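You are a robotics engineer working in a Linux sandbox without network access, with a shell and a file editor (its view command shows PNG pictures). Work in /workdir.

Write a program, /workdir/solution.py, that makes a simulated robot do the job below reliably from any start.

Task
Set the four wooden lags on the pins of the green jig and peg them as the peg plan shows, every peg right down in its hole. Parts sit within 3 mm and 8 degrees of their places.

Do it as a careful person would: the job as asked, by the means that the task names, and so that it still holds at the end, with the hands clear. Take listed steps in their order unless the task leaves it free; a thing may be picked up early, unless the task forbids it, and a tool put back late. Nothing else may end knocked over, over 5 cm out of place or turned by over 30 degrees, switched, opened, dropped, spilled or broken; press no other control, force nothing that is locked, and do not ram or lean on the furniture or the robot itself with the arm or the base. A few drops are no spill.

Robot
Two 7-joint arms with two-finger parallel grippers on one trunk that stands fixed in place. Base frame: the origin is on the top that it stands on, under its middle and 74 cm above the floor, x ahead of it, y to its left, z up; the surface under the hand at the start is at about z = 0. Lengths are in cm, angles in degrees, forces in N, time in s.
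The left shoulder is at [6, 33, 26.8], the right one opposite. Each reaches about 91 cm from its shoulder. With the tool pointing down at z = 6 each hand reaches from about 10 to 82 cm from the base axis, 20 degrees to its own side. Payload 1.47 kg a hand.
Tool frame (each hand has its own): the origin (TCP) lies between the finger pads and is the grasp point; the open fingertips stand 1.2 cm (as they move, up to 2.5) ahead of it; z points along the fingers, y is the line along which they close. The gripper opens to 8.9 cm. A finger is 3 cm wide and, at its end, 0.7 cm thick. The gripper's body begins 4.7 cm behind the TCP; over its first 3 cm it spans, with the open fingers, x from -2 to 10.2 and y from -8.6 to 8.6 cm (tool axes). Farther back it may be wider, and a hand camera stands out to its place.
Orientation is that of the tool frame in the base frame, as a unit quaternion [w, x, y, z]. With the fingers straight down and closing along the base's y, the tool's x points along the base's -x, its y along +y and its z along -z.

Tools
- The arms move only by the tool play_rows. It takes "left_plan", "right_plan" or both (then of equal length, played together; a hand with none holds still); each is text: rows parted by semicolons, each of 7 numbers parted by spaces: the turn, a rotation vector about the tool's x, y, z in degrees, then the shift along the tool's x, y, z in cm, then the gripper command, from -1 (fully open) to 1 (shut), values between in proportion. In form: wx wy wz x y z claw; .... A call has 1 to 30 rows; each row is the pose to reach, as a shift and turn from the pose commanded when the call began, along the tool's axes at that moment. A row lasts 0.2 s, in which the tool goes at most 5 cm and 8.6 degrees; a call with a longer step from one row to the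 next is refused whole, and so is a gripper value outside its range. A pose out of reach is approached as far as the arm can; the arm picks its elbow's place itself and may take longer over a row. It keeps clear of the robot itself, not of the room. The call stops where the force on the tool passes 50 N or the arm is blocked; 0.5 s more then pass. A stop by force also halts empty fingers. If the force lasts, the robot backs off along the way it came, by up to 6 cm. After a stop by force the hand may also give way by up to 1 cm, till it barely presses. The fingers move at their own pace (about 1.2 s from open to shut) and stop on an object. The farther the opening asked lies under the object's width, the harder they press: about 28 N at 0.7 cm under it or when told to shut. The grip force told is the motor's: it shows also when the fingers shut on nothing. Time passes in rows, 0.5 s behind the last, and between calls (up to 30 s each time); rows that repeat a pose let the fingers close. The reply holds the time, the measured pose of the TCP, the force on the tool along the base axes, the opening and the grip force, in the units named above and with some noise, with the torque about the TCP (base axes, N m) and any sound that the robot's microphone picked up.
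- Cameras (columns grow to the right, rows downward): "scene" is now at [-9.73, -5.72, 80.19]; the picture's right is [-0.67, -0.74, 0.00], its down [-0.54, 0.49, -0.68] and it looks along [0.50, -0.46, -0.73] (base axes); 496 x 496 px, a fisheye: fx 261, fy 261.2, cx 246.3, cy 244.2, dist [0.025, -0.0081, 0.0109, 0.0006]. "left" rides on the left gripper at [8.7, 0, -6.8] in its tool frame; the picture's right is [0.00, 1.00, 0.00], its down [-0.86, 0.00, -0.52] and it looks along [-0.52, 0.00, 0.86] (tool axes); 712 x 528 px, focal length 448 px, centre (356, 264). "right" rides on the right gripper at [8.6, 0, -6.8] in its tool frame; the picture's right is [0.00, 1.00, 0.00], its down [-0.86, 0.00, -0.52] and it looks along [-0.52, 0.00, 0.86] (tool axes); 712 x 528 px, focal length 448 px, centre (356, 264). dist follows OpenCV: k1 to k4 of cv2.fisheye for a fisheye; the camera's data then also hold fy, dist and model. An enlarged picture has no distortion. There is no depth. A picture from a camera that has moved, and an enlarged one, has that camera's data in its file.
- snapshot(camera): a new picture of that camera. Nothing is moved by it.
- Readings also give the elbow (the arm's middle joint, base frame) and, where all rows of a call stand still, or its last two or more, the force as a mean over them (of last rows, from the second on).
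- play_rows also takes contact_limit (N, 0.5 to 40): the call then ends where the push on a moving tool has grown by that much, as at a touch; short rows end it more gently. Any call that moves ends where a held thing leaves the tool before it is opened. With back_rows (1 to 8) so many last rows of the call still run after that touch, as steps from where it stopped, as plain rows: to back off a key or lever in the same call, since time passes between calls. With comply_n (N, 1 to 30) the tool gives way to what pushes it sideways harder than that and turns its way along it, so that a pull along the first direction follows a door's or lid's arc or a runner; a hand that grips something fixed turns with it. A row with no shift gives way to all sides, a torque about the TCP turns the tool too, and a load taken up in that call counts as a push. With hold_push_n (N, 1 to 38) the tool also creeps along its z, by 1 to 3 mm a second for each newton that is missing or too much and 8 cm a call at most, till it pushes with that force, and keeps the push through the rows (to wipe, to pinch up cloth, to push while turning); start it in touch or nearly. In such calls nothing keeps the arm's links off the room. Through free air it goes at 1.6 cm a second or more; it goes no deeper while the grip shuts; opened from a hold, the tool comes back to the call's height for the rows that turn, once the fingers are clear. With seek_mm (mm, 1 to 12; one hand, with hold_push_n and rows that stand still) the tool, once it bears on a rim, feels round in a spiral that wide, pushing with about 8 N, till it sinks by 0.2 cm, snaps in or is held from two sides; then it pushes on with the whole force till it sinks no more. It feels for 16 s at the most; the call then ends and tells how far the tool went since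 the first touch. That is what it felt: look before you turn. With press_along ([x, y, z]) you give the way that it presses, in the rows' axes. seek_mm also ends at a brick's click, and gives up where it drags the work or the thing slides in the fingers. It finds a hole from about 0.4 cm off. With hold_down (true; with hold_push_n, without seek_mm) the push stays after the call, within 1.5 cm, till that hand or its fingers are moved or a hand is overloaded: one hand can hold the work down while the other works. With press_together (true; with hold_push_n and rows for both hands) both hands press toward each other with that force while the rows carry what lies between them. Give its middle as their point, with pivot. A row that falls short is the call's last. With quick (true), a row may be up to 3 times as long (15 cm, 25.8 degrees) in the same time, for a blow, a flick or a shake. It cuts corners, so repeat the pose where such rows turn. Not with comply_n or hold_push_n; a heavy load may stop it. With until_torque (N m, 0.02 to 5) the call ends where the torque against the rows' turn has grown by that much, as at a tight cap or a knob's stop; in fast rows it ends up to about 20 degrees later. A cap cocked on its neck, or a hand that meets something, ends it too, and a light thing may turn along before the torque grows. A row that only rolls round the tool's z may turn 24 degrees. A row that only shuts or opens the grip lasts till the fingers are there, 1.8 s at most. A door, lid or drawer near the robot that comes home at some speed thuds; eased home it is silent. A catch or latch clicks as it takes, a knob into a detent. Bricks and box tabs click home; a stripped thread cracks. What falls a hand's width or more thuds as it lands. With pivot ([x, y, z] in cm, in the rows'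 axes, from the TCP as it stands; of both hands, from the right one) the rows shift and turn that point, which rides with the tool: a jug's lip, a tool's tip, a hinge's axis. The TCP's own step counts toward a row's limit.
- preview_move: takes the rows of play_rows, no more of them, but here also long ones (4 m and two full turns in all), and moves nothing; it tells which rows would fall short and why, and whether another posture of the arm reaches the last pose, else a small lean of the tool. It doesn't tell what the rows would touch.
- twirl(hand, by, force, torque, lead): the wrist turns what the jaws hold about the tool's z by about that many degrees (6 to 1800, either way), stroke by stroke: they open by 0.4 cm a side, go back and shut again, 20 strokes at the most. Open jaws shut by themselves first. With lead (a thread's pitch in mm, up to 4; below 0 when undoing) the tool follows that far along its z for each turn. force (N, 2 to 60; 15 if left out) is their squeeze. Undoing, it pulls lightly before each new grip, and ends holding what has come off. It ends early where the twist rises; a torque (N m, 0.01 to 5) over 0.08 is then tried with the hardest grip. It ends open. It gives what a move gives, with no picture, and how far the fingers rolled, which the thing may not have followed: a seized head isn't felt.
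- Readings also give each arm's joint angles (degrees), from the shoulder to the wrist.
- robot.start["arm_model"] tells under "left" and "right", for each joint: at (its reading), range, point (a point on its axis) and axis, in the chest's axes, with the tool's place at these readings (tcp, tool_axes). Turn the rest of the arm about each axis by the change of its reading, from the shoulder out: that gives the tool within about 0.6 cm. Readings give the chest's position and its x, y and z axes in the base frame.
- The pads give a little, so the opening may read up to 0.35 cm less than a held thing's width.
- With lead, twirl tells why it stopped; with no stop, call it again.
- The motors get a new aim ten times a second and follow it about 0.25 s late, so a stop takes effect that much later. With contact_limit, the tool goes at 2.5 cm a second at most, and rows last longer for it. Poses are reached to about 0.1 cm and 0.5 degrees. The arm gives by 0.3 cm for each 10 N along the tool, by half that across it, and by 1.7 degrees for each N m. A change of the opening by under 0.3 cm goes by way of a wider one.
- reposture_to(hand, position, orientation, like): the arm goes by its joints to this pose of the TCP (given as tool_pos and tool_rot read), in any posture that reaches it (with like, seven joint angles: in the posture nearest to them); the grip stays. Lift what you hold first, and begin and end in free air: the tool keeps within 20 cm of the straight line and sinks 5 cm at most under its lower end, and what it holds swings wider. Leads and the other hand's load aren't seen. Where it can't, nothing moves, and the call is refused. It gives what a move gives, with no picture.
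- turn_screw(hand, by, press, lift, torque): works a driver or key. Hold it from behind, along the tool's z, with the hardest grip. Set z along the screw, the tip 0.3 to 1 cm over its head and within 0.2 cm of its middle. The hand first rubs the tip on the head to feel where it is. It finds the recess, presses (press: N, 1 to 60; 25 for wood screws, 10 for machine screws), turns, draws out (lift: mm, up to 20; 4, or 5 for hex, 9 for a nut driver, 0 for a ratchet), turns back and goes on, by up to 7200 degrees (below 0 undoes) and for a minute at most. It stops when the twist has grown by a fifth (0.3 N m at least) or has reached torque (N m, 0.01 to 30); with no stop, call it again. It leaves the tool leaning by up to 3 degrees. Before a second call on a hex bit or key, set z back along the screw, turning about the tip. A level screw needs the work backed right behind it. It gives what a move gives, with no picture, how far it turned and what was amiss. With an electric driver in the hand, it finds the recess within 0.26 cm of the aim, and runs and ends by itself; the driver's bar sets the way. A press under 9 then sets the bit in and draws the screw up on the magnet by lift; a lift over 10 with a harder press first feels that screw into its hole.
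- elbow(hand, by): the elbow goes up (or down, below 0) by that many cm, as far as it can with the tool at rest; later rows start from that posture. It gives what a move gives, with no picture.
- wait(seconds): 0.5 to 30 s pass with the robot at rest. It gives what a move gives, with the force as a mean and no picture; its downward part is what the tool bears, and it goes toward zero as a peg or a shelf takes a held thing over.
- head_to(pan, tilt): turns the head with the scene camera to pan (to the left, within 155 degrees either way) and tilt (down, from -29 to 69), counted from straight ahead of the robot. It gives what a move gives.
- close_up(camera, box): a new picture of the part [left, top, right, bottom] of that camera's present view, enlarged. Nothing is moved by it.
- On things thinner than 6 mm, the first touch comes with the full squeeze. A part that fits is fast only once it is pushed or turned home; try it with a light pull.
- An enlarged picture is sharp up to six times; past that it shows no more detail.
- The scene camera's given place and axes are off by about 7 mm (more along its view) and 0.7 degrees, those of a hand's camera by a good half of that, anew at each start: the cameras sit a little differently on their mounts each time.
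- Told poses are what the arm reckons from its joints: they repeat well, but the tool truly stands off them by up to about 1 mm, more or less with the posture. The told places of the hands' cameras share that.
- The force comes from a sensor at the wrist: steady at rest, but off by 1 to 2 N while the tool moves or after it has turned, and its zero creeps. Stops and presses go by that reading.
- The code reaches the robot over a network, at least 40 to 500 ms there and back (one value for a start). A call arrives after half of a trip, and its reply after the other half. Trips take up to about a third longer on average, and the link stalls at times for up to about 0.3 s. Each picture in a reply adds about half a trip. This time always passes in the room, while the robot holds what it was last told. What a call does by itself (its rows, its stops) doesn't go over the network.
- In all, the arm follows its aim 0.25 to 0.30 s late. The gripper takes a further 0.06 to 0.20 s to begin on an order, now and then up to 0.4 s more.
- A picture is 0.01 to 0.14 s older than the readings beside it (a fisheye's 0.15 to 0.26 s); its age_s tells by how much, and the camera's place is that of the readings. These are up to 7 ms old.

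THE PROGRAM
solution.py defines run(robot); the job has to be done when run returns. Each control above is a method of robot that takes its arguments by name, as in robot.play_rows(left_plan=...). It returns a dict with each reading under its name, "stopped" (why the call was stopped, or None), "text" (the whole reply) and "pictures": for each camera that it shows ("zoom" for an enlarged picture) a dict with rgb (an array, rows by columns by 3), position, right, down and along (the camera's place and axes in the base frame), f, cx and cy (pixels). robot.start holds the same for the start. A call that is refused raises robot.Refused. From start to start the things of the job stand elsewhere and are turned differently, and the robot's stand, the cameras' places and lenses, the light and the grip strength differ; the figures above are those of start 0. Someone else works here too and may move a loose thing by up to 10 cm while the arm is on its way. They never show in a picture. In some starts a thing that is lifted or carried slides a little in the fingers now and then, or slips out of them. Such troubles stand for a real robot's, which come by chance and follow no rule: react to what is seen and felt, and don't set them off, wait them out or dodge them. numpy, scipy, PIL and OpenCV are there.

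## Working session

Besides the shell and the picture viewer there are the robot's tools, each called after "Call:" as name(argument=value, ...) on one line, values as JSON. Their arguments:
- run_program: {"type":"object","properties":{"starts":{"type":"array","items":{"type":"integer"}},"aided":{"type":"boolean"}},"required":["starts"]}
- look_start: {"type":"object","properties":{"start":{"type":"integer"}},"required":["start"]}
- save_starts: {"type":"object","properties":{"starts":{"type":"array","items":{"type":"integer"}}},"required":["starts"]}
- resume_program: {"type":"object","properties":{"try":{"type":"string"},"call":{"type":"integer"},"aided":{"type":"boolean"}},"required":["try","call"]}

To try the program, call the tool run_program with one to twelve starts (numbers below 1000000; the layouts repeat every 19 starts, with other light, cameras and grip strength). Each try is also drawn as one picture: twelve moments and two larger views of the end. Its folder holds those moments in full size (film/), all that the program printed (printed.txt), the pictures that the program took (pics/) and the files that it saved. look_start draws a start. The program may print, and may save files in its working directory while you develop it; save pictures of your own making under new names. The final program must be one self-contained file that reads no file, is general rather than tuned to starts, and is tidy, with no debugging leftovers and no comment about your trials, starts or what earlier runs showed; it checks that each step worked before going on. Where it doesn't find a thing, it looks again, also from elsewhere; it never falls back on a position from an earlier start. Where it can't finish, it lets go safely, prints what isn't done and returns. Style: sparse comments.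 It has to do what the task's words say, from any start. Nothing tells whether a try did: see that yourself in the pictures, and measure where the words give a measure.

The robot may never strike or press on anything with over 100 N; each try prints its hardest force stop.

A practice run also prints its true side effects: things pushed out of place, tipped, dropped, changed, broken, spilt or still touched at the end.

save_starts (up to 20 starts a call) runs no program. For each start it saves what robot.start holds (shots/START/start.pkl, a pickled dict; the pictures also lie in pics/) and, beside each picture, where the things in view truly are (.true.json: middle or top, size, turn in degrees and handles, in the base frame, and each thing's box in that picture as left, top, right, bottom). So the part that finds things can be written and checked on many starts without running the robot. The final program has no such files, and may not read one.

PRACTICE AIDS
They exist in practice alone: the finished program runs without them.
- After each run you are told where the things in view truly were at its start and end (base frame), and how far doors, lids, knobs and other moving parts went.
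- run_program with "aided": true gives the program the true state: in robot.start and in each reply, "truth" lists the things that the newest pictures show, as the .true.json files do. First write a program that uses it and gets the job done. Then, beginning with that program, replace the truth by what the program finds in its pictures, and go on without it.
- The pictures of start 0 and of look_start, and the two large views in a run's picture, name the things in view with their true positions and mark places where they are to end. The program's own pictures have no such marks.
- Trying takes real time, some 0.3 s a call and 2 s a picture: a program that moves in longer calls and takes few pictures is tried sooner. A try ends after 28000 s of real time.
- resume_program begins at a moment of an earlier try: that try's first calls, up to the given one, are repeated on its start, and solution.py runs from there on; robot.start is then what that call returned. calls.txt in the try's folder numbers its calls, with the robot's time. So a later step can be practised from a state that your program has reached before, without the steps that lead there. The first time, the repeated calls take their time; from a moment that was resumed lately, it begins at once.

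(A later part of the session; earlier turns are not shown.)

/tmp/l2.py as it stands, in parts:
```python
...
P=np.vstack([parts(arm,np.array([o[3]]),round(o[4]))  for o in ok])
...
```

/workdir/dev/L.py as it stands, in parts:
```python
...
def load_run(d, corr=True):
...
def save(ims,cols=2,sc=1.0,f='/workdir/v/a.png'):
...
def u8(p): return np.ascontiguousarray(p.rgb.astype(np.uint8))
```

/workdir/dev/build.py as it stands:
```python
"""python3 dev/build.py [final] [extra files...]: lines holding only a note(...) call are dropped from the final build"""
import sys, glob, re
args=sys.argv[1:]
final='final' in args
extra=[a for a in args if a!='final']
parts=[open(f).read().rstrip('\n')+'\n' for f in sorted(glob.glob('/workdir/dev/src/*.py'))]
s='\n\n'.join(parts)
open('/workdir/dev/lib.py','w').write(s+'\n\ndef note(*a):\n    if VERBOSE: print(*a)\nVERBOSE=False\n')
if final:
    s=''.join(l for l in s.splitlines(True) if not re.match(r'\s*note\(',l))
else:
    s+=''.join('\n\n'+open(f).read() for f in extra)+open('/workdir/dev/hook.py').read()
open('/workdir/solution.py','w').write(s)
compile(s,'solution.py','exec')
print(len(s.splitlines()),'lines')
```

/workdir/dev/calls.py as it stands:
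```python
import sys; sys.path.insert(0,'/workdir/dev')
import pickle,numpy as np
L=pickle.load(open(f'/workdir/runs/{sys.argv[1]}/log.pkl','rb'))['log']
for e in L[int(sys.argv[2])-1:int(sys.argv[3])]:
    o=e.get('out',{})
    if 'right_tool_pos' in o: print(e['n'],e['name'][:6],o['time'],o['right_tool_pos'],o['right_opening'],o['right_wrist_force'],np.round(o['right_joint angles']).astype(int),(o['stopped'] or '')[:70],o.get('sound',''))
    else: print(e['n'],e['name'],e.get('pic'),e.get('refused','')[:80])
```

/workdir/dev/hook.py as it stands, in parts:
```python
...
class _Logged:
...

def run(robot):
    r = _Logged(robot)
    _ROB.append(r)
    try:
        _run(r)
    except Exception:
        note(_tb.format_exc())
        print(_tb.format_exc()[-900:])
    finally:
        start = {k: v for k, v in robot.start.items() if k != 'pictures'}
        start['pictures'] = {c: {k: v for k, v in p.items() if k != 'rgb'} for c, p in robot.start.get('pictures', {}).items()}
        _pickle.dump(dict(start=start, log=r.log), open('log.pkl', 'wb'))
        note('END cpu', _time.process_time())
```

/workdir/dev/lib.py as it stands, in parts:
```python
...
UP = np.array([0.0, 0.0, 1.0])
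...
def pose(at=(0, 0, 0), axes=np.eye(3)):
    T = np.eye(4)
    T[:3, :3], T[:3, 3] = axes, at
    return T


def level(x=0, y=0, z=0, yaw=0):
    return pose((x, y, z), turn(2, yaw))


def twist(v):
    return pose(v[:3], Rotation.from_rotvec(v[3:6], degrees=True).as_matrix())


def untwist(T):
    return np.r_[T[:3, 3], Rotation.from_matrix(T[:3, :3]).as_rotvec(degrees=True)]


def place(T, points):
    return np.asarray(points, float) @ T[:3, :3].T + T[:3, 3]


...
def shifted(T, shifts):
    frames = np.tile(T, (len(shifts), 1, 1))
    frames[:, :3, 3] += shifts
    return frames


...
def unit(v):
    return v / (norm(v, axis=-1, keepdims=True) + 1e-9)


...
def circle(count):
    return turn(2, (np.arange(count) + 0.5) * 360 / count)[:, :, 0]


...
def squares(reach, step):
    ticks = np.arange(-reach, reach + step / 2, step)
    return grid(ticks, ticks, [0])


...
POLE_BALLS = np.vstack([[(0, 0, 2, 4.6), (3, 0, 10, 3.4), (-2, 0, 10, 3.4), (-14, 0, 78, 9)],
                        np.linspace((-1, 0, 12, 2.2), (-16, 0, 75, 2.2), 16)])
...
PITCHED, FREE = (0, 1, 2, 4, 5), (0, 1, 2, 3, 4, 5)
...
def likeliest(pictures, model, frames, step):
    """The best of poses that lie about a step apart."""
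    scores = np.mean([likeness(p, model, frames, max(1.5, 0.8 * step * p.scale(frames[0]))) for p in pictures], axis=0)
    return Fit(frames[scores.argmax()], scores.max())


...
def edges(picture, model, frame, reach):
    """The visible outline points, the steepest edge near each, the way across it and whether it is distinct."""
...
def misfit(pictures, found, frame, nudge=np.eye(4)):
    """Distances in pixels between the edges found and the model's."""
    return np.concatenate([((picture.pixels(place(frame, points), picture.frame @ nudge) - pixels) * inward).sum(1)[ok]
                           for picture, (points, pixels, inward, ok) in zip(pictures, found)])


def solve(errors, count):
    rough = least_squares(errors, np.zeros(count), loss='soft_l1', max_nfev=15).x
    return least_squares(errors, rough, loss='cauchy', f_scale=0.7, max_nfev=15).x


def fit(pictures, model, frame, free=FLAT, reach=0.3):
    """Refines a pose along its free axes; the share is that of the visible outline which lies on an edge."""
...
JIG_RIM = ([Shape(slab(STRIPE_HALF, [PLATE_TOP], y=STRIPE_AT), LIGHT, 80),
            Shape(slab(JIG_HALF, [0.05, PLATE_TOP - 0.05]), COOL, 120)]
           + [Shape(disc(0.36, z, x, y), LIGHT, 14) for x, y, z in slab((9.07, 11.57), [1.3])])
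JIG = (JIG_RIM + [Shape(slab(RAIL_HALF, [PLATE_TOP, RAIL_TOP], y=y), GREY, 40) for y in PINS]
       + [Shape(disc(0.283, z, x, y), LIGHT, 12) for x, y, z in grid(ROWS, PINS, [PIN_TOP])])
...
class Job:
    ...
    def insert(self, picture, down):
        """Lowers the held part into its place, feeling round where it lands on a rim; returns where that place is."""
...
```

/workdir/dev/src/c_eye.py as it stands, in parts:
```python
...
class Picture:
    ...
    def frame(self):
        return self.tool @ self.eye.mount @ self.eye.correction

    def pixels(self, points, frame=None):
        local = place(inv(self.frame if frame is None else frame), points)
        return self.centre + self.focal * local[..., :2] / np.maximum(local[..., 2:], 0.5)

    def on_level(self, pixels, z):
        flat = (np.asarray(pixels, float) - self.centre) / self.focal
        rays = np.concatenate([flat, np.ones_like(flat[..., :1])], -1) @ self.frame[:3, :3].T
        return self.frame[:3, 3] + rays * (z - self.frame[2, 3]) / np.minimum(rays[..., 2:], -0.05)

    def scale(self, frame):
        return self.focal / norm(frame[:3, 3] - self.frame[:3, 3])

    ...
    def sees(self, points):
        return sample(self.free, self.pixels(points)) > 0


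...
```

```bash
cd /workdir; cat > /tmp/c9.py <<'E'
import sys,re; sys.path.insert(0,'/workdir/dev')
from L import *
d=sys.argv[1]
R=load_run(d); N=open(f'/workdir/runs/{d}/notes.txt').read()
print([l for l in N.splitlines() if 'calibrated' in l], untwist(R.eye.correction), R.start['chest axes'],R.start['chest position'])
m=re.search(r'calibrated (\S+) \[(.*?)\] (\S+)',N); jy=round((float(m[2].split()[1])+3)/5)*5-3; jig=level(23,jy)
es=[e for e in R.log if 'shot' in e]
for k in range(1,34):
    p=R.P[k]
    if p.sees(place(jig,squares(9,2)+UP)).mean()<.5: continue
    f=fit([p],JIG,likeliest([p],JIG_RIM,shifted(jig,squares(1,.1)),.1).frame,FREE,.5); f=fit([p],JIG,f.frame,FREE)
    if f.share>.6: print(k,round(f.share,2),p.frame[:3,3].round(),np.round(es[k-1]['last']['right_joint angles']),'jig',untwist(inv(jig)@f.frame).round(2))
E
python3 /tmp/c9.py 030_start146; python3 /tmp/c9.py 030_start155
```

```text
['[30s c15 p7] calibrated 0.71 [ 22.99 -32.87] 0.30 [-0.62  0.44  1.89 -0.54  0.74 -0.8 ]'] [-0.366  0.441  1.89  -0.541  0.735 -0.796] [[1.0, -0.0004, 0.0], [0.0004, 1.0, 0.0], [0.0, 0.0, 1.0]] [0.0, -0.01, 26.81]
1 0.84 [ 21. -55.  42.] [-34. -18.   0. 118. -17. 106. 146.] jig [ 0.01  0.29  0.1   0.31 -0.24  0.27]
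2 0.9 [ 33. -33.  42.] [ 18. -19.   5. 120. -17. 104. 141.] jig [-0.25  0.25 -0.05  0.32  0.56  0.22]
3 0.92 [ 21. -11.  42.] [ 69. -15.   4. 115. -14. 107. 151.] jig [-0.34 -0.02  0.02 -0.38  0.78  0.22]
5 0.84 [ 34. -33.  18.] [  9. -43.   2. 169.  -9.  62.  32.] jig [-0.34  0.25 -0.08  0.69  0.19  0.2 ]
6 0.88 [ 22. -34.  27.] [ -48.  -45.    2.  162.   22.   88. -143.] jig [ 0.24  0.12  0.02  0.38 -0.64  0.34]
7 0.91 [ 23. -33.  27.] [ 42. -48.   2. 163. -21.  87. 138.] jig [-0.35  0.19 -0.2   0.36  0.6   0.24]
17 0.7 [ 17. -27.  19.] [ 51. -23.  16. 166. -12.  75. 160.] jig [-0.29 -0.01 -0.14  0.86 -0.3  -0.33]
21 0.72 [ 21. -32.  16.] [ 47. -12.   4. 168. -30.  69. 164.] jig [-0.23 -0.03 -0.14  0.02  0.58 -0.12]
22 0.85 [ 21. -32.  19.] [ 47. -17.   6. 167. -28.  76. 160.] jig [-0.25 -0.07 -0.16 -0.06  0.58 -0.15]
25 0.72 [ 25. -37.  18.] [ 64. -52. -42. 172. -52.  80. 152.] jig [-0.32  0.1  -0.19  0.14  0.66  0.23]
26 0.63 [ 25. -37.  15.] [ 64. -45. -46. 174. -56.  72. 155.] jig [-0.3   0.08 -0.22  0.22  0.29  0.23]
27 0.81 [ 25. -37.  18.] [ 64. -50. -42. 172. -51.  78. 153.] jig [-0.32  0.08 -0.2   0.13  0.57  0.23]
['[32s c15 p7] calibrated 0.89 [ 22.99 -32.99] 0.01 [-0.31 -0.05  0.43 -0.    0.16  0.12]'] [-0.319 -0.054  0.426 -0.004  0.162  0.122] [[1.0, 0.0, 0.0], [0.0, 1.0, 0.0], [0.0, 0.0, 1.0]] [0.01, 0.0, 26.81]
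1 0.87 [ 21. -55.  44.] [-33. -18.   0. 118. -17. 106. 146.] jig [-0.01 -0.03  0.05 -0.1  -0.08 -0.02]
2 0.96 [ 32. -33.  44.] [ 18. -19.   4. 119. -18. 105. 141.] jig [-0.    0.    0.04 -0.01  0.24  0.  ]
3 0.99 [ 21. -12.  44.] [ 69. -15.   4. 115. -14. 107. 151.] jig [-0.06  0.01  0.11 -0.38  0.06 -0.01]
5 0.76 [ 36. -33.  18.] [ 11. -41.   1. 168.  -9.  62.  34.] jig [-0.07  0.01 -0.03  0.08  0.01  0.03]
6 0.92 [ 23. -33.  29.] [ -46.  -46.    2.  162.   22.   88. -141.] jig [-0.02  0.01  0.01 -0.08  0.1  -0.  ]
7 0.91 [ 23. -33.  29.] [ 42. -46.   2. 162. -21.  86. 139.] jig [ 0.    0.    0.    0.1  -0.05  0.02]
12 0.67 [ 17. -28.  21.] [ 52. -25.  14. 165. -12.  77. 160.] jig [-0.03 -0.03 -0.01  0.04 -0.08  0.01]
14 0.79 [ 17. -27.  20.] [ 50. -22.  16. 166. -12.  75. 160.] jig [-0.03  0.02  0.02  0.14 -0.08 -0.01]
17 0.75 [ 21. -32.  21.] [ 48. -20.   4. 168. -28.  77. 160.] jig [-0.02 -0.03  0.01  0.1  -0.08  0.04]
18 0.72 [ 21. -32.  18.] [ 47. -12.   4. 168. -31.  69. 164.] jig [0.01 0.04 0.02 0.11 0.03 0.  ]
19 0.82 [ 21. -32.  20.] [ 47. -19.   5. 168. -28.  75. 160.] jig [-0.   -0.01  0.01  0.09 -0.09  0.04]
22 0.69 [ 25. -32.  21.] [ -35.  -23.   -5.  167.   32.   69. -149.] jig [-0.05  0.05  0.03 -0.03  0.06  0.06]
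23 0.71 [ 25. -32.  18.] [ -33.  -16.   -5.  168.   35.   62. -154.] jig [-0.01  0.02 -0.01 -0.01  0.05  0.01]
24 0.76 [ 25. -32.  20.] [ -34.  -22.   -6.  167.   32.   68. -150.] jig [-0.03  0.02  0.04  0.03  0.07  0.02]
27 0.81 [ 30. -33.  31.] [ -18.   -6.    2.  131.   10.   97. -156.] jig [-0.02  0.01  0.02 -0.09  0.1   0.05]
28 0.79 [ 16. -33.  31.] [ -10.  -54.  -14.  158.    3.   92. -160.] jig [-0.07  0.   -0.   -0.07 -0.05 -0.01]
30 0.83 [ 14. -54.  31.] [ -95.  -22.   -7.  147.   28.   85. -153.] jig [-0.1  -0.05  0.19  0.49  0.27  0.16]
31 0.84 [ 28. -54.  31.] [ -67.  -23.   -1.  142.   18.   77. -112.] jig [-0.03 -0.02  0.11  0.34  0.08  0.  ]
```

Call:
resume_program(try="027_start155", call=81)

```text
start 155: the program ran to its end; ended at 142 s after 0 calls; force stops 0; side effects: none; picture: runs/031_start155/film.png
truly, at the start (base frame, cm): dobby lag middle [4.1, -16.2, 0.7], turned -94.0 degrees; black peg middle [13.0, -50.5, 2.2], turned -90.0 degrees; black peg middle [13.0, -54.5, 2.2], turned -90.0 degrees; black peg middle [13.0, -58.5, 2.2], turned -90.0 degrees; red peg middle [29.0, -54.5, 2.2], turned -90.0 degrees; dobby lag middle [12.6, -11.5, 0.7], turned -109.0 degrees; black peg middle [17.0, -50.5, 2.2], turned -90.0 degrees; black peg middle [17.0, -54.5, 2.2], turned -90.0 degrees; black peg middle [17.0, -58.5, 2.2], turned -90.0 degrees; dobby lag middle [22.5, -6.7, 0.7], turned -85.0 degrees; black peg middle [21.0, -50.5, 2.2], turned -90.0 degrees; black peg middle [21.0, -54.5, 2.2], turned -90.0 degrees; black peg middle [21.0, -58.5, 2.2], turned -90.0 degrees; dobby lag middle [28.6, -4.9, 0.7], turned 88.0 degrees; black peg middle [25.0, -50.5, 2.2], turned -90.0 degrees; black peg middle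 [25.0, -54.5, 2.2], turned -90.0 degrees
truly, at the end (base frame, cm): dobby lag middle [2.3, -10.9, 0.7], turned -96.0 degrees; black peg middle [13.0, -50.5, 2.2], turned -90.0 degrees; black peg middle [13.0, -54.5, 2.2], turned -90.0 degrees; black peg middle [13.0, -58.5, 2.2], turned -90.0 degrees; dobby lag middle [25.1, -33.0, 2.3], turned 90.0 degrees; black peg middle [17.0, -50.5, 2.2], turned -90.0 degrees; black peg middle [17.0, -54.5, 2.2], turned -90.0 degrees; black peg middle [17.0, -58.5, 2.2], turned -90.0 degrees; dobby lag middle [20.9, -33.0, 2.3], turned -90.0 degrees; black peg middle [21.0, -54.5, 2.2], turned -90.0 degrees; black peg middle [21.0, -58.5, 2.2], turned -90.0 degrees; dobby lag middle [16.7, -33.0, 2.3], turned 90.0 degrees; peg plan middle [49.5, -41.3, 13.3], turned -87.0 degrees; crank handle middle [12.0, -69.1, 2.7], turned -90.0 degrees
Traceback (most recent call last):
  File "solution.py", line 1963, in run
    _run(r)
    ~~~~^^^
  File "solution.py", line 1888, in run
    job = Job(robot)
  File "solution.py", line 1548, in __init__
    self.eye = Eye(robot, self.arm)
               ~~~^^^^^^^^^^^^^^^^^
  File "solution.py", line 1945, in _init
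    _eye_init(self, *a)
    ~~~~~~~~~^^^^^^^^^^
  File "solution.py", line 574, in __init__
    self.mount = inv(arm.measured()) @ camera_pose(robot.start['pictures']['right'])
                                                   ~~~~~~~~~~~~~~~~~~~~~~~^^^^^^^^^
KeyError: 'right'
```

```bash
cd /workdir; cat > /tmp/c10.py <<'E'
import sys,re; sys.path.insert(0,'/workdir/dev')
from L import *
d=sys.argv[1]
R=load_run(d); N=open(f'/workdir/runs/{d}/notes.txt').read()
m=re.search(r'calibrated (\S+) \[(.*?)\] (\S+)',N); jy=round((float(m[2].split()[1])+3)/5)*5-3; jig=level(23,jy)
P=[];F=[];K=[]
for k in range(1,50):
    p=R.P[k]
    if p.sees(place(jig,squares(9,2)+UP)).mean()<.5: continue
    f=fit([p],JIG,likeliest([p],JIG_RIM,shifted(jig,squares(1,.1)),.1).frame,FREE,.5); f=fit([p],JIG,f.frame,FREE)
    if f.share>.6: P.append(p); F.append(edges(p,JIG,f.frame,.1)); K.append(k)
f0,c0=P[0].focal,P[0].centre.copy()
for n in (6,len(P)):
  for free in ([],[0,1],[0,1,2]):
    def errs(v,each=False):
        w=np.zeros(3); w[free]=v[9:]
        for p in P: p.focal,p.centre=f0+w[2],c0+w[:2]
        if each: return [np.median(abs(misfit([p],[f],jig@level(v[6],v[7],0,v[8]),twist(v[:6])))) for p,f in zip(P,F)]
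        return misfit(P[:n],F[:n],jig@level(v[6],v[7],0,v[8]),twist(v[:6]))
    r=least_squares(errs,np.zeros(9+len(free)),loss='soft_l1'); v=r.x
    print(n,free,round(r.cost),untwist(R.eye.correction@twist(v[:6])),v[6:],np.round(errs(v,True),1))
print(K)
E
python3 /tmp/c10.py 030_start146; python3 /tmp/c10.py 030_start155
```

```text
6 [] 1637 [-0.524  0.031  1.78  -1.248  0.62  -0.994] [-0.024  0.202  0.576] [0.9 0.4 0.6 4.1 0.8 1.2 3.8 6.2 5.6 5.1 8.2 5.8 7.3 9.  2.6 2.7 3.9 1.9]
6 [0, 1] 1629 [-0.515  0.028  1.786 -1.041  0.679 -1.016] [-0.022  0.205  0.596  0.642 -1.899] [0.9 0.4 0.5 4.  0.8 1.4 4.  6.2 5.5 5.4 8.3 5.9 7.4 9.5 2.7 3.3 4.1 2.4]
6 [0, 1, 2] 1621 [-0.53   0.047  1.65  -0.997  0.811 -1.011] [-0.023  0.207  0.601  1.466 -1.93   2.262] [1.  0.5 0.5 4.1 0.8 1.4 3.6 6.4 5.5 4.9 7.7 5.7 7.2 8.8 2.8 3.1 3.8 1.8]
18 [] 3087 [-0.483  0.542  1.732 -0.382  0.503 -0.809] [-0.086  0.133  0.134] [1.  0.6 1.3 6.5 1.6 1.2 0.8 1.  1.3 1.3 1.8 1.  0.7 1.2 1.2 1.4 0.5 0.7]
18 [0, 1] 3025 [-0.519  0.53   1.746 -0.257  0.277 -0.929] [-0.078  0.137  0.249 -2.788 -1.447] [0.7 0.4 1.1 6.8 1.5 1.2 0.8 1.  1.3 0.9 1.7 0.8 0.5 0.9 1.2 1.5 0.5 1.1]
18 [0, 1, 2] 2867 [-0.566  0.553  1.554 -0.215  0.421 -0.889] [-0.072  0.128  0.216 -2.405 -1.246  4.562] [0.8 0.6 0.8 6.8 1.2 1.1 1.  1.  1.2 1.1 0.9 0.8 0.5 0.6 1.1 1.7 0.5 1.1]
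[1, 2, 3, 5, 6, 7, 17, 21, 22, 25, 26, 27, 40, 41, 43, 44, 46, 47]
6 [] 259 [-0.308 -0.086  0.413 -0.061  0.158  0.051] [-0.022  0.01   0.097] [0.3 0.2 0.2 0.3 0.2 0.2 0.7 0.6 0.7 0.4 0.5 1.2 0.6 0.9 0.3 0.3 0.6 0.5 0.7 0.8 0.4 1.  1.5]
6 [0, 1] 255 [-0.323 -0.095  0.413  0.039  0.125  0.019] [-0.022  0.013  0.127 -0.536 -1.027] [0.3 0.2 0.2 0.4 0.2 0.3 0.8 0.6 0.7 0.5 0.5 1.2 0.5 0.9 0.2 0.3 0.7 0.6 0.6 0.7 0.3 1.  1.6]
6 [0, 1, 2] 234 [-0.349 -0.083  0.275  0.013  0.263  0.03 ] [-0.022  0.012  0.125  0.201 -0.578  2.398] [0.3 0.2 0.3 0.3 0.2 0.3 0.7 0.7 0.7 0.6 0.6 1.4 0.8 1.1 0.2 0.4 0.7 0.6 0.3 0.7 0.5 0.8 1.1]
23 [] 942 [-0.325 -0.031  0.419  0.027  0.184  0.069] [-0.025  0.005  0.064] [0.3 0.2 0.2 0.5 0.2 0.3 0.4 0.7 0.3 0.8 0.3 1.  0.3 0.7 0.3 0.3 0.6 0.5 1.  0.5 0.4 0.6 1. ]
23 [0, 1] 937 [-0.332 -0.037  0.422  0.086  0.154  0.052] [-0.025  0.006  0.08  -0.403 -0.619] [0.3 0.2 0.2 0.5 0.2 0.3 0.5 0.6 0.3 0.8 0.3 0.9 0.3 0.7 0.2 0.3 0.6 0.5 0.9 0.5 0.4 0.6 1.1]
23 [0, 1, 2] 901 [-0.344 -0.023  0.327  0.109  0.256  0.064] [-0.025  0.006  0.074  0.259 -0.579  1.804] [0.3 0.3 0.3 0.5 0.2 0.3 0.4 0.7 0.2 0.8 0.3 1.  0.4 0.7 0.3 0.4 0.7 0.5 0.9 0.4 0.4 0.5 0.8]
[1, 2, 3, 5, 6, 7, 12, 14, 17, 18, 19, 22, 23, 24, 27, 28, 30, 31, 34, 36, 37, 47, 48]
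```

```bash
cd /workdir; python3 - <<'E'
p='dev/hook.py'; s=open(p).read()
s=s.replace("""def run(robot):
    r = _Logged(robot)
""","""def run(robot):
    if 'right' not in robot.start['pictures']:
        robot.start['pictures'] = robot.snapshot(camera='right')['pictures']
    r = _Logged(robot)
""")
open(p,'w').write(s)
E
python3 dev/build.py
```

```text
1973 lines
```

Call:
resume_program(try="027_start155", call=81)

```text
start 155: the program ran to its end; ended at 650 s after 328 calls; force stops 0; side effects: none; picture: runs/032_start155/film.png
truly, at the start (base frame, cm): dobby lag middle [4.1, -16.2, 0.7], turned -94.0 degrees; black peg middle [13.0, -50.5, 2.2], turned -90.0 degrees; black peg middle [13.0, -54.5, 2.2], turned -90.0 degrees; black peg middle [13.0, -58.5, 2.2], turned -90.0 degrees; red peg middle [29.0, -54.5, 2.2], turned -90.0 degrees; dobby lag middle [12.6, -11.5, 0.7], turned -109.0 degrees; black peg middle [17.0, -50.5, 2.2], turned -90.0 degrees; black peg middle [17.0, -54.5, 2.2], turned -90.0 degrees; black peg middle [17.0, -58.5, 2.2], turned -90.0 degrees; dobby lag middle [22.5, -6.7, 0.7], turned -85.0 degrees; black peg middle [21.0, -50.5, 2.2], turned -90.0 degrees; black peg middle [21.0, -54.5, 2.2], turned -90.0 degrees; black peg middle [21.0, -58.5, 2.2], turned -90.0 degrees; dobby lag middle [28.6, -4.9, 0.7], turned 88.0 degrees; black peg middle [25.0, -50.5, 2.2], turned -90.0 degrees; black peg middle [25.0, -54.5, 2.2], turned -90.0 degrees
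truly, at the end (base frame, cm): dobby lag middle [16.7, -33.0, 2.3], turned 90.0 degrees; black peg middle [20.9, -30.7, 3.4], turned -30.0 degrees; black peg middle [25.1, -35.3, 3.4], turned -30.0 degrees; black peg middle [29.3, -26.0, 3.4], turned -20.0 degrees; red peg middle [16.7, -39.9, 3.4], turned -120.0 degrees; dobby lag middle [25.1, -32.9, 2.3], turned 90.0 degrees; black peg middle [16.7, -26.0, 3.4], turned -30.0 degrees; black peg middle [25.1, -32.9, 3.4], turned -50.0 degrees; black peg middle [29.3, -37.6, 3.4], turned -70.0 degrees; dobby lag middle [29.3, -33.0, 2.3], turned -90.0 degrees; black peg middle [16.7, -35.3, 3.4], turned -80.0 degrees; black peg middle [21.0, -37.5, 3.4], turned -90.0 degrees; black peg middle [25.2, -30.6, 3.4], turned -71.0 degrees; dobby lag middle [20.9, -32.9, 2.3], turned 90.0 degrees; black peg middle [16.8, -28.3, 3.4], turned -80.0 degrees; black peg middle [21.0, -28.3, 3.4], turned -10.0 degrees
truly, parts that move: mailer right front ear turns from 90 (shut) to 0 (open) degrees: -0 at the start, -0 to -0 on the way, -0 at the end; mailer inner wall turns from 90 (shut) to 0 (open) degrees: 0 at the start, 0 to 0 on the way, 0 at the end; mailer wall top turns from 90 (shut) to 0 (open) degrees: -0 at the start, -0 to -0 on the way, -0 at the end; mailer front wall turns from 90 (shut) to 0 (open) degrees: -0 at the start, -0 to -0 on the way, -0 at the end; mailer right side turns from 90 (shut) to 0 (open) degrees: 0 at the start, 0 to 0 on the way, 0 at the end
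All lags are on their pins and pegged as the plan shows.
```

```bash
cd /workdir; grep -v socket runs/032_start155/notes.txt | cut -c1-170 | head -48; python3 dev/calls.py 032_start155 20 45 | cut -c1-200
```

```text
[152s c8 p3] jig [ 23.12 -32.93] 0.14
[156s c10 p4] card [ 46.7  -37.89  13.69] 3.13 00b 01b 04b 06r 11b 12b 15b 22b 23b 24b 30b 33b 35b 
[170s c16 p7] calibrated 0.76 [ 22.99 -32.99] -0.02 [-0.24  0.07  0.42 -0.03  0.19  0.14]
[170s c16 p7] guess True False [ 24.85 -29.96   3.81] 90.26
[180s c20 p9] confirm True 0.82 [ 25.08 -35.32   2.97] [-0.  0.  1.]
[180s c20 p9] guess True False [  2.19 -10.9    0.58] 84.49
[192s c26 p11] confirm True 0.83 [  2.23 -10.89   1.36] [-0. -0.  1.]
[192s c26 p11] guess True False [ 20.86 -32.97   2.21] -90.11
[200s c30 p13] confirm True 0.96 [ 20.91 -32.98   3.02] [ 0. -0.  1.]
[200s c30 p13] guess True False [ 16.63 -32.95   2.2 ] 90.08
[207s c34 p15] confirm True 0.81 [ 16.67 -32.95   2.98] [0.   0.01 1.  ]
[211s c38 p17] rack 1.00
[211s c38 p17] STOCK 0 l[ 25.1 -35.3   2.3]t0 l[  2.2 -10.9   0.7]t0 l[ 20.9 -33.    2.3]t0 l[ 16.7 -32.9   2.3]t0 rack 13 undone 17
[211s c38 p17] MOVE lag [ 20.9  -32.98   2.32] -> 3 [ 29.29 -32.99   2.3 ] cost 5.05 grip 2.25 [-2.96  0.    1.66] [ 36. -13.   1. 158. -35.  68. 150.]
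[217s c41 p18] sight 0.97 [-0.02 -0.04  0.  ]
[221s c44 p19] sight 0.99 [ 0.01 -0.03 -0.  ]
[223s c45 p19] gripped 2.60 24.20 [0.0, 0.0, 0.3]
[229s c49 p20] heldshare 0.99
[229s c49 p20] held [ 0.02 -0.   -0.04  0.    0.31  0.02]
[229s c49 p20] centre 0.00
[229s c49 p20] mark 0.65 [ 0.06 -0.04 -0.02]
[231s c51 p21] heldshare 1.00
[231s c51 p21] held [-0.   -0.    0.    0.   -0.02  0.01]
[231s c51 p21] centre 0.00
[231s c51 p21] mark 0.65 [ 0.05 -0.04 -0.1 ]
[234s c53 p21] down 1.56 [-0.2, 0.1, -0.7]
[240s c54 p21] seek [-0.07  0.07 -0.08]
[243s c57 p22] seat 3 0.97 0.11 0.05
[243s c57 p22] MOVE lag [ 25.07 -35.32   2.27] -> 2 [ 25.09 -32.99   2.3 ] cost 3.17 grip 0.85 [-0.96  0.    1.66] [ 37. -23.   3. 167. -33.  69. 150.]
[246s c60 p23] sight 0.78 [-0.01 -0.08  0.  ]
[250s c63 p24] sight 0.77 [ 0.02  0.02 -0.  ]
[251s c64 p24] gripped 2.60 24.60 [-0.3, 0.0, 0.0]
[256s c68 p25] heldshare 0.98
[256s c68 p25] held [-2.36 -0.01  0.02  0.04  0.24  0.19]
[256s c68 p25] centre 0.00
[256s c68 p25] mark 0.67 [-0.   -0.04  0.03]
[258s c70 p26] heldshare 1.00
[258s c70 p26] held [-0.    0.   -0.   -0.   -0.01 -0.02]
[258s c70 p26] centre -0.00
[258s c70 p26] mark 0.68 [ 0.02 -0.05  0.01]
[263s c72 p26] down -0.04 [-0.6, 0.1, 0.7]
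[265s c75 p27] seat 2 0.97 0.05 0.03
[265s c75 p27] MOVE lag [ 16.66 -32.95   2.28] -> 1 [ 20.89 -32.99   2.3 ] cost 7.23 grip 5.05 [-7.11  0.    1.71] [ 50. -28.   3. 166. -20.  72. 154.]
[270s c78 p28] sight 0.98 [-0.   -0.06  0.  ]
[274s c81 p29] sight 0.97 [ 0.02 -0.01 -0.  ]
[276s c82 p29] gripped 2.60 25.10 [-0.1, 0.4, 0.1]
[281s c86 p30] heldshare 0.96
[281s c86 p30] held [ 0.04  0.02 -0.08 -0.    0.5   0.15]
20 snapshot 9 
21 repost 186.5 [-3.53, -17.26, 29.0] 8.88 [-1.5, -0.4, -0.5] [143 -52   1 147 -16  98  30]  
22 repost 187.9 [-10.02, -12.96, 21.07] 8.88 [-2.0, -0.6, -0.6] [150 -43   3 159 -29  72  35]  
23 snapshot 10 
24 repost 189.9 [-2.83, -17.86, 23.91] 8.88 [-1.6, -0.4, -0.5] [147 -45   4 154 -20  96  17]  
25 repost 192.2 [13.03, -10.89, 21.96] 8.88 [-2.1, -0.7, -0.3] [ 71 -41  -2 152   2  78  87]  
26 snapshot 11 
27 repost 196.3 [34.2, -29.02, 21.75] 8.88 [-1.4, -0.5, -0.4] [ 35  -4 -11 126 -18  97  98]  
28 snapshot 12 
29 repost 200.4 [9.84, -43.69, 20.54] 8.88 [0.0, 0.1, -0.2] [-93 -24  -5 152  11 105 151]  
30 snapshot 13 
31 repost 203.1 [4.38, -43.61, 19.76] 8.88 [0.1, 0.0, 0.5] [-114  -15   -1  148    7  106  155]  
32 snapshot 14 
33 repost 206.8 [27.48, -31.53, 23.46] 8.88 [-2.0, -0.8, -0.5] [ 13 -47   0 153  -8  82  31]  
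34 snapshot 15 
35 repost 209.3 [25.14, -50.56, 21.24] 8.88 [-1.8, -0.9, -0.2] [-19 -52   2 165 -32  67  71]  
36 snapshot 16 
37 repost 211.3 [19.13, -51.95, 21.77] 8.88 [-0.9, -0.7, -0.5] [-34 -57   1 164 -23  73 115]  
38 snapshot 17 
39 play_r 214.5 [19.14, -51.94, 21.77] 3.92 [-0.9, -0.6, -0.1] [-34 -57   1 164 -23  73 115]  
40 repost 217.0 [20.96, -30.0, 8.79] 3.92 [-1.9, -0.4, -0.4] [ 49 -24   1 170 -27  71 157]  
41 snapshot 18 
42 play_r 218.1 [20.97, -30.04, 8.35] 3.92 [-1.8, -0.5, -0.2] [ 49 -23   1 170 -27  70 158]  
43 play_r 221.3 [20.91, -30.09, 4.66] 3.92 [-0.1, -0.3, 0.2] [ 47 -13   1 170 -31  60 162]  
44 snapshot 19 
45 play_r 223.1 [20.9, -30.1, 4.66] 2.6 [0.0, 0.0, 0.3] [ 47 -13   1 170 -31  60 162]  
```

```bash
cd /workdir; grep -A14 "MOVE lag \[  2\." runs/032_start155/notes.txt | cut -c1-170; python3 dev/calls.py 032_start155 94 108 | cut -c1-200
```

```text
[289s c93 p32] MOVE lag [  2.24 -10.89   0.7 ] -> None [ 24.01 -11.55   0.7 ] cost 8.25 grip 2.05 [2.55 0.   1.56] [  48.  -22.   -0.  161.   12.   50. -140.]
[318s c97 p33] sight 0.93 [-0.01 -0.06  0.  ]
[323s c100 p34] sight 0.88 [-0. -0.  0.]
[324s c101 p34] gripped 2.60 24.70 [0.0, 0.3, -0.6]
[334s c106 p35] heldshare 0.90
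[334s c106 p35] held [-0.01 -0.   -0.07 -0.   -0.02  0.11]
[334s c106 p35] centre -0.00
[348s c115 p37] seat 0 0.07 0.50 -0.13
[348s c115 p37] seat 1 0.94 0.06 0.20
[348s c115 p37] seat 2 0.98 0.05 0.20
[348s c115 p37] seat 3 0.98 0.08 0.22
[350s c117 p38] guess True True [ 24.01 -11.48   0.7 ] 0.01
[356s c121 p40] rack 1.00
[356s c121 p40] socket in the rack 0.99 1.00 [ 0.01  0.   -0.09]
[356s c121 p40] socket in the rack 1.00 1.00 [ 0.01  0.   -0.08]
94 play_r 310.3 [20.91, -25.86, 9.7] 3.88 [-0.2, 0.4, 0.4] [ 49 -26   4 166 -20  70 154]  
95 repost 315.6 [8.52, -10.16, 21.15] 3.88 [0.9, -0.1, 0.6] [ 91 -42 -14 153   1  77 -63]  
96 repost 318.3 [2.01, -13.38, 8.81] 3.88 [1.7, 0.5, 0.5] [ 114  -34  -18  170   -8   55 -159]  
97 snapshot 33 
98 play_r 319.4 [2.01, -13.48, 8.31] 3.88 [2.2, 0.7, 0.7] [ 114  -33  -19  170   -8   54 -159]  
99 play_r 322.7 [2.03, -13.45, 2.95] 3.88 [-0.4, -0.2, -0.1] [ 116  -19  -21  173   -7   38 -161]  
100 snapshot 34 
101 play_r 324.2 [2.05, -13.47, 2.96] 2.6 [0.0, 0.3, -0.6] [ 116  -20  -21  173   -7   37 -162]  
102 play_r 327.5 [5.02, -16.53, 3.24] 2.6 [-0.2, -0.1, 0.2] [ 107  -30  -22  179  -14   42 -164]  
103 play_r 330.7 [5.01, -16.52, 8.27] 2.6 [0.0, 0.0, -0.4] [ 106  -44  -19  176  -13   60 -163]  
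104 play_r 331.8 [5.03, -16.48, 10.12] 2.6 [0.1, 0.5, -0.3] [ 106  -48  -18  174  -12   65 -163]  
105 repost 334.0 [21.49, -11.52, 10.13] 2.6 [-1.3, -0.3, -0.5] [  48  -22   -1  160   11   50 -140]  
106 snapshot 35 
107 play_r 336.4 [21.43, -11.56, 5.01] 2.6 [-0.8, 0.1, -0.7] [  50  -12   -1  163   14   38 -143]  
108 play_r 339.3 [21.47, -11.51, 2.98] 2.6 [0.1, -0.1, 0.6] [  51   -7   -1  163   17   33 -145] stopped in row 11 (right hand): the force on the tool changed by as mu 
```

```bash
cd /workdir; python3 dev/calls.py 030_start155 92 112 | cut -c1-200; cat /tmp/t4.py; python3 /tmp/t4.py 030_start155 29 32 33 34
```

```text
92 play_r 160.8 [22.91, -56.9, 21.66] 3.92 [-2.5, -0.7, -0.7] [ -67  -24   -1  142   18   77 -112]  
93 repost 166.0 [-1.86, -21.9, 8.92] 3.92 [-0.1, -0.1, -0.3] [ 159  -60  -60  171  -33   78 -124]  
94 snapshot 32 
95 play_r 167.1 [-1.8, -21.91, 8.38] 3.92 [-0.1, -0.4, -0.3] [ 159  -59  -61  171  -34   77 -125]  
96 play_r 170.4 [-1.8, -21.93, 3.11] 3.92 [-0.2, 0.5, -0.1] [ 165  -48  -75  173  -43   62 -126]  
97 snapshot 33 
98 play_r 172.1 [-1.81, -21.93, 3.12] 2.6 [-0.5, 0.0, 0.1] [ 165  -48  -75  173  -43   62 -126]  
99 play_r 174.0 [-1.91, -21.93, 10.07] 2.64 [-3.4, 1.0, -2.3] [ 158  -63  -57  171  -31   80 -124]  
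100 repost 178.3 [29.29, -33.14, 9.97] 2.6 [-2.0, 0.1, 0.3] [ -19  -30   -1  168   29   54 -129]  
101 snapshot 34 
102 play_r 180.0 [29.25, -33.06, 13.61] 2.6 [-1.8, -0.5, -1.1] [ -20  -37   -1  166   26   62 -125]  
103 play_r 182.3 [29.32, -33.9, 6.91] 2.6 [-1.9, 0.3, -0.5] [ -17   -7  -17  160   40   61 -153]  
104 snapshot 35 
105 play_r 183.6 [29.32, -33.88, 6.95] 2.6 [-2.1, -0.1, -0.7] [ -17   -8  -17  160   40   61 -153]  
106 play_r 186.6 [29.32, -33.81, 4.63] 2.6 [0.1, -0.3, 0.5] [ -16   -2  -17  160   44   58 -158] stopped in row 12 (right hand): the force on the tool changed by as mu 
107 play_r 187.9 [29.32, -33.81, 4.63] 3.28 [-0.2, 0.0, -0.1] [ -16   -2  -17  160   44   58 -158]  
108 play_r 189.1 [29.32, -33.86, 9.6] 3.28 [-0.3, -0.5, -0.6] [ -18  -14  -17  160   36   65 -148]  
109 snapshot 36 
110 play_r 191.1 [29.32, -33.85, 9.58] 2.48 [0.0, -0.4, -0.3] [ -18  -13  -17  160   36   65 -148]  
111 repost 193.1 [24.58, -51.45, 8.83] 2.48 [-0.2, -0.4, 0.1] [   5   -1  -72  147   28   69 -155]  
112 snapshot 37 
import sys; sys.path.insert(0,'dev')
from L import *
R=load_run(sys.argv[1])
save([u8(R.P[int(k)]) for k in sys.argv[2:]],2,float(0.9))
```

View /workdir/v/a.png

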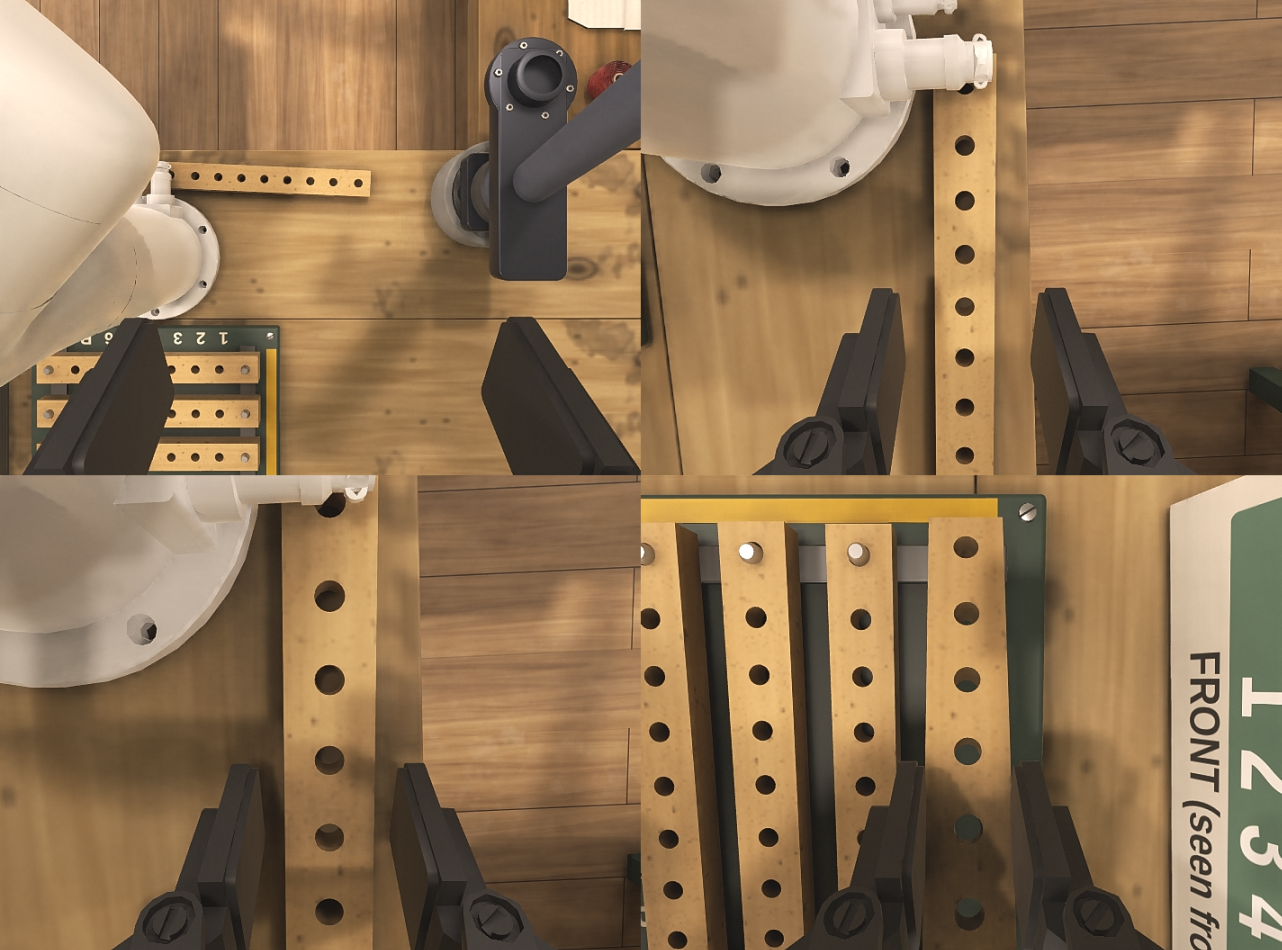

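```bash
cd /workdir; cat > /tmp/c11.py <<'E'
import sys,re; sys.path.insert(0,'/workdir/dev')
from L import *
R=load_run('030_start155')
def tri(obs):
    A=np.zeros((3,3)); b=np.zeros(3)
    for k,uv in obs:
        p=R.P[k]; o=p.frame[:3,3]; r=unit(p.on_level(np.array(uv)/.9,0)-o); M=np.eye(3)-np.outer(r,r); A+=M; b+=M@o
    return np.linalg.solve(A,b)
print(tri([(29,(162,163)),(32,(992-641,61))]),tri([(29,(160,198)),(32,(880-641,60))]))
for z in (4,5): print(R.P[32].on_level(np.array([955-641,3])/.9,z))
ims=[]
B=np.array([(0.5,-33,4.5,3),(-2,-31.5,4.5,1.5)])
for k in (29,32):
    p=R.P[k]; im=u8(p)
    for x in np.vstack([B,POLE_BALLS[:3]]):
        c=p.pixels(x[:3]); cv2.circle(im,tuple(int(v) for v in c),int(x[3]*p.scale(pose(x[:3]))),(255,0,255),1)
    ims.append(im)
save(ims)
E
python3 /tmp/c11.py
```

```text
[ -3.433 -32.228   1.26 ] [  0.453 -31.034   5.163]
[ -1.969 -33.347   4.   ]
[ -1.96  -32.895   5.   ]
```

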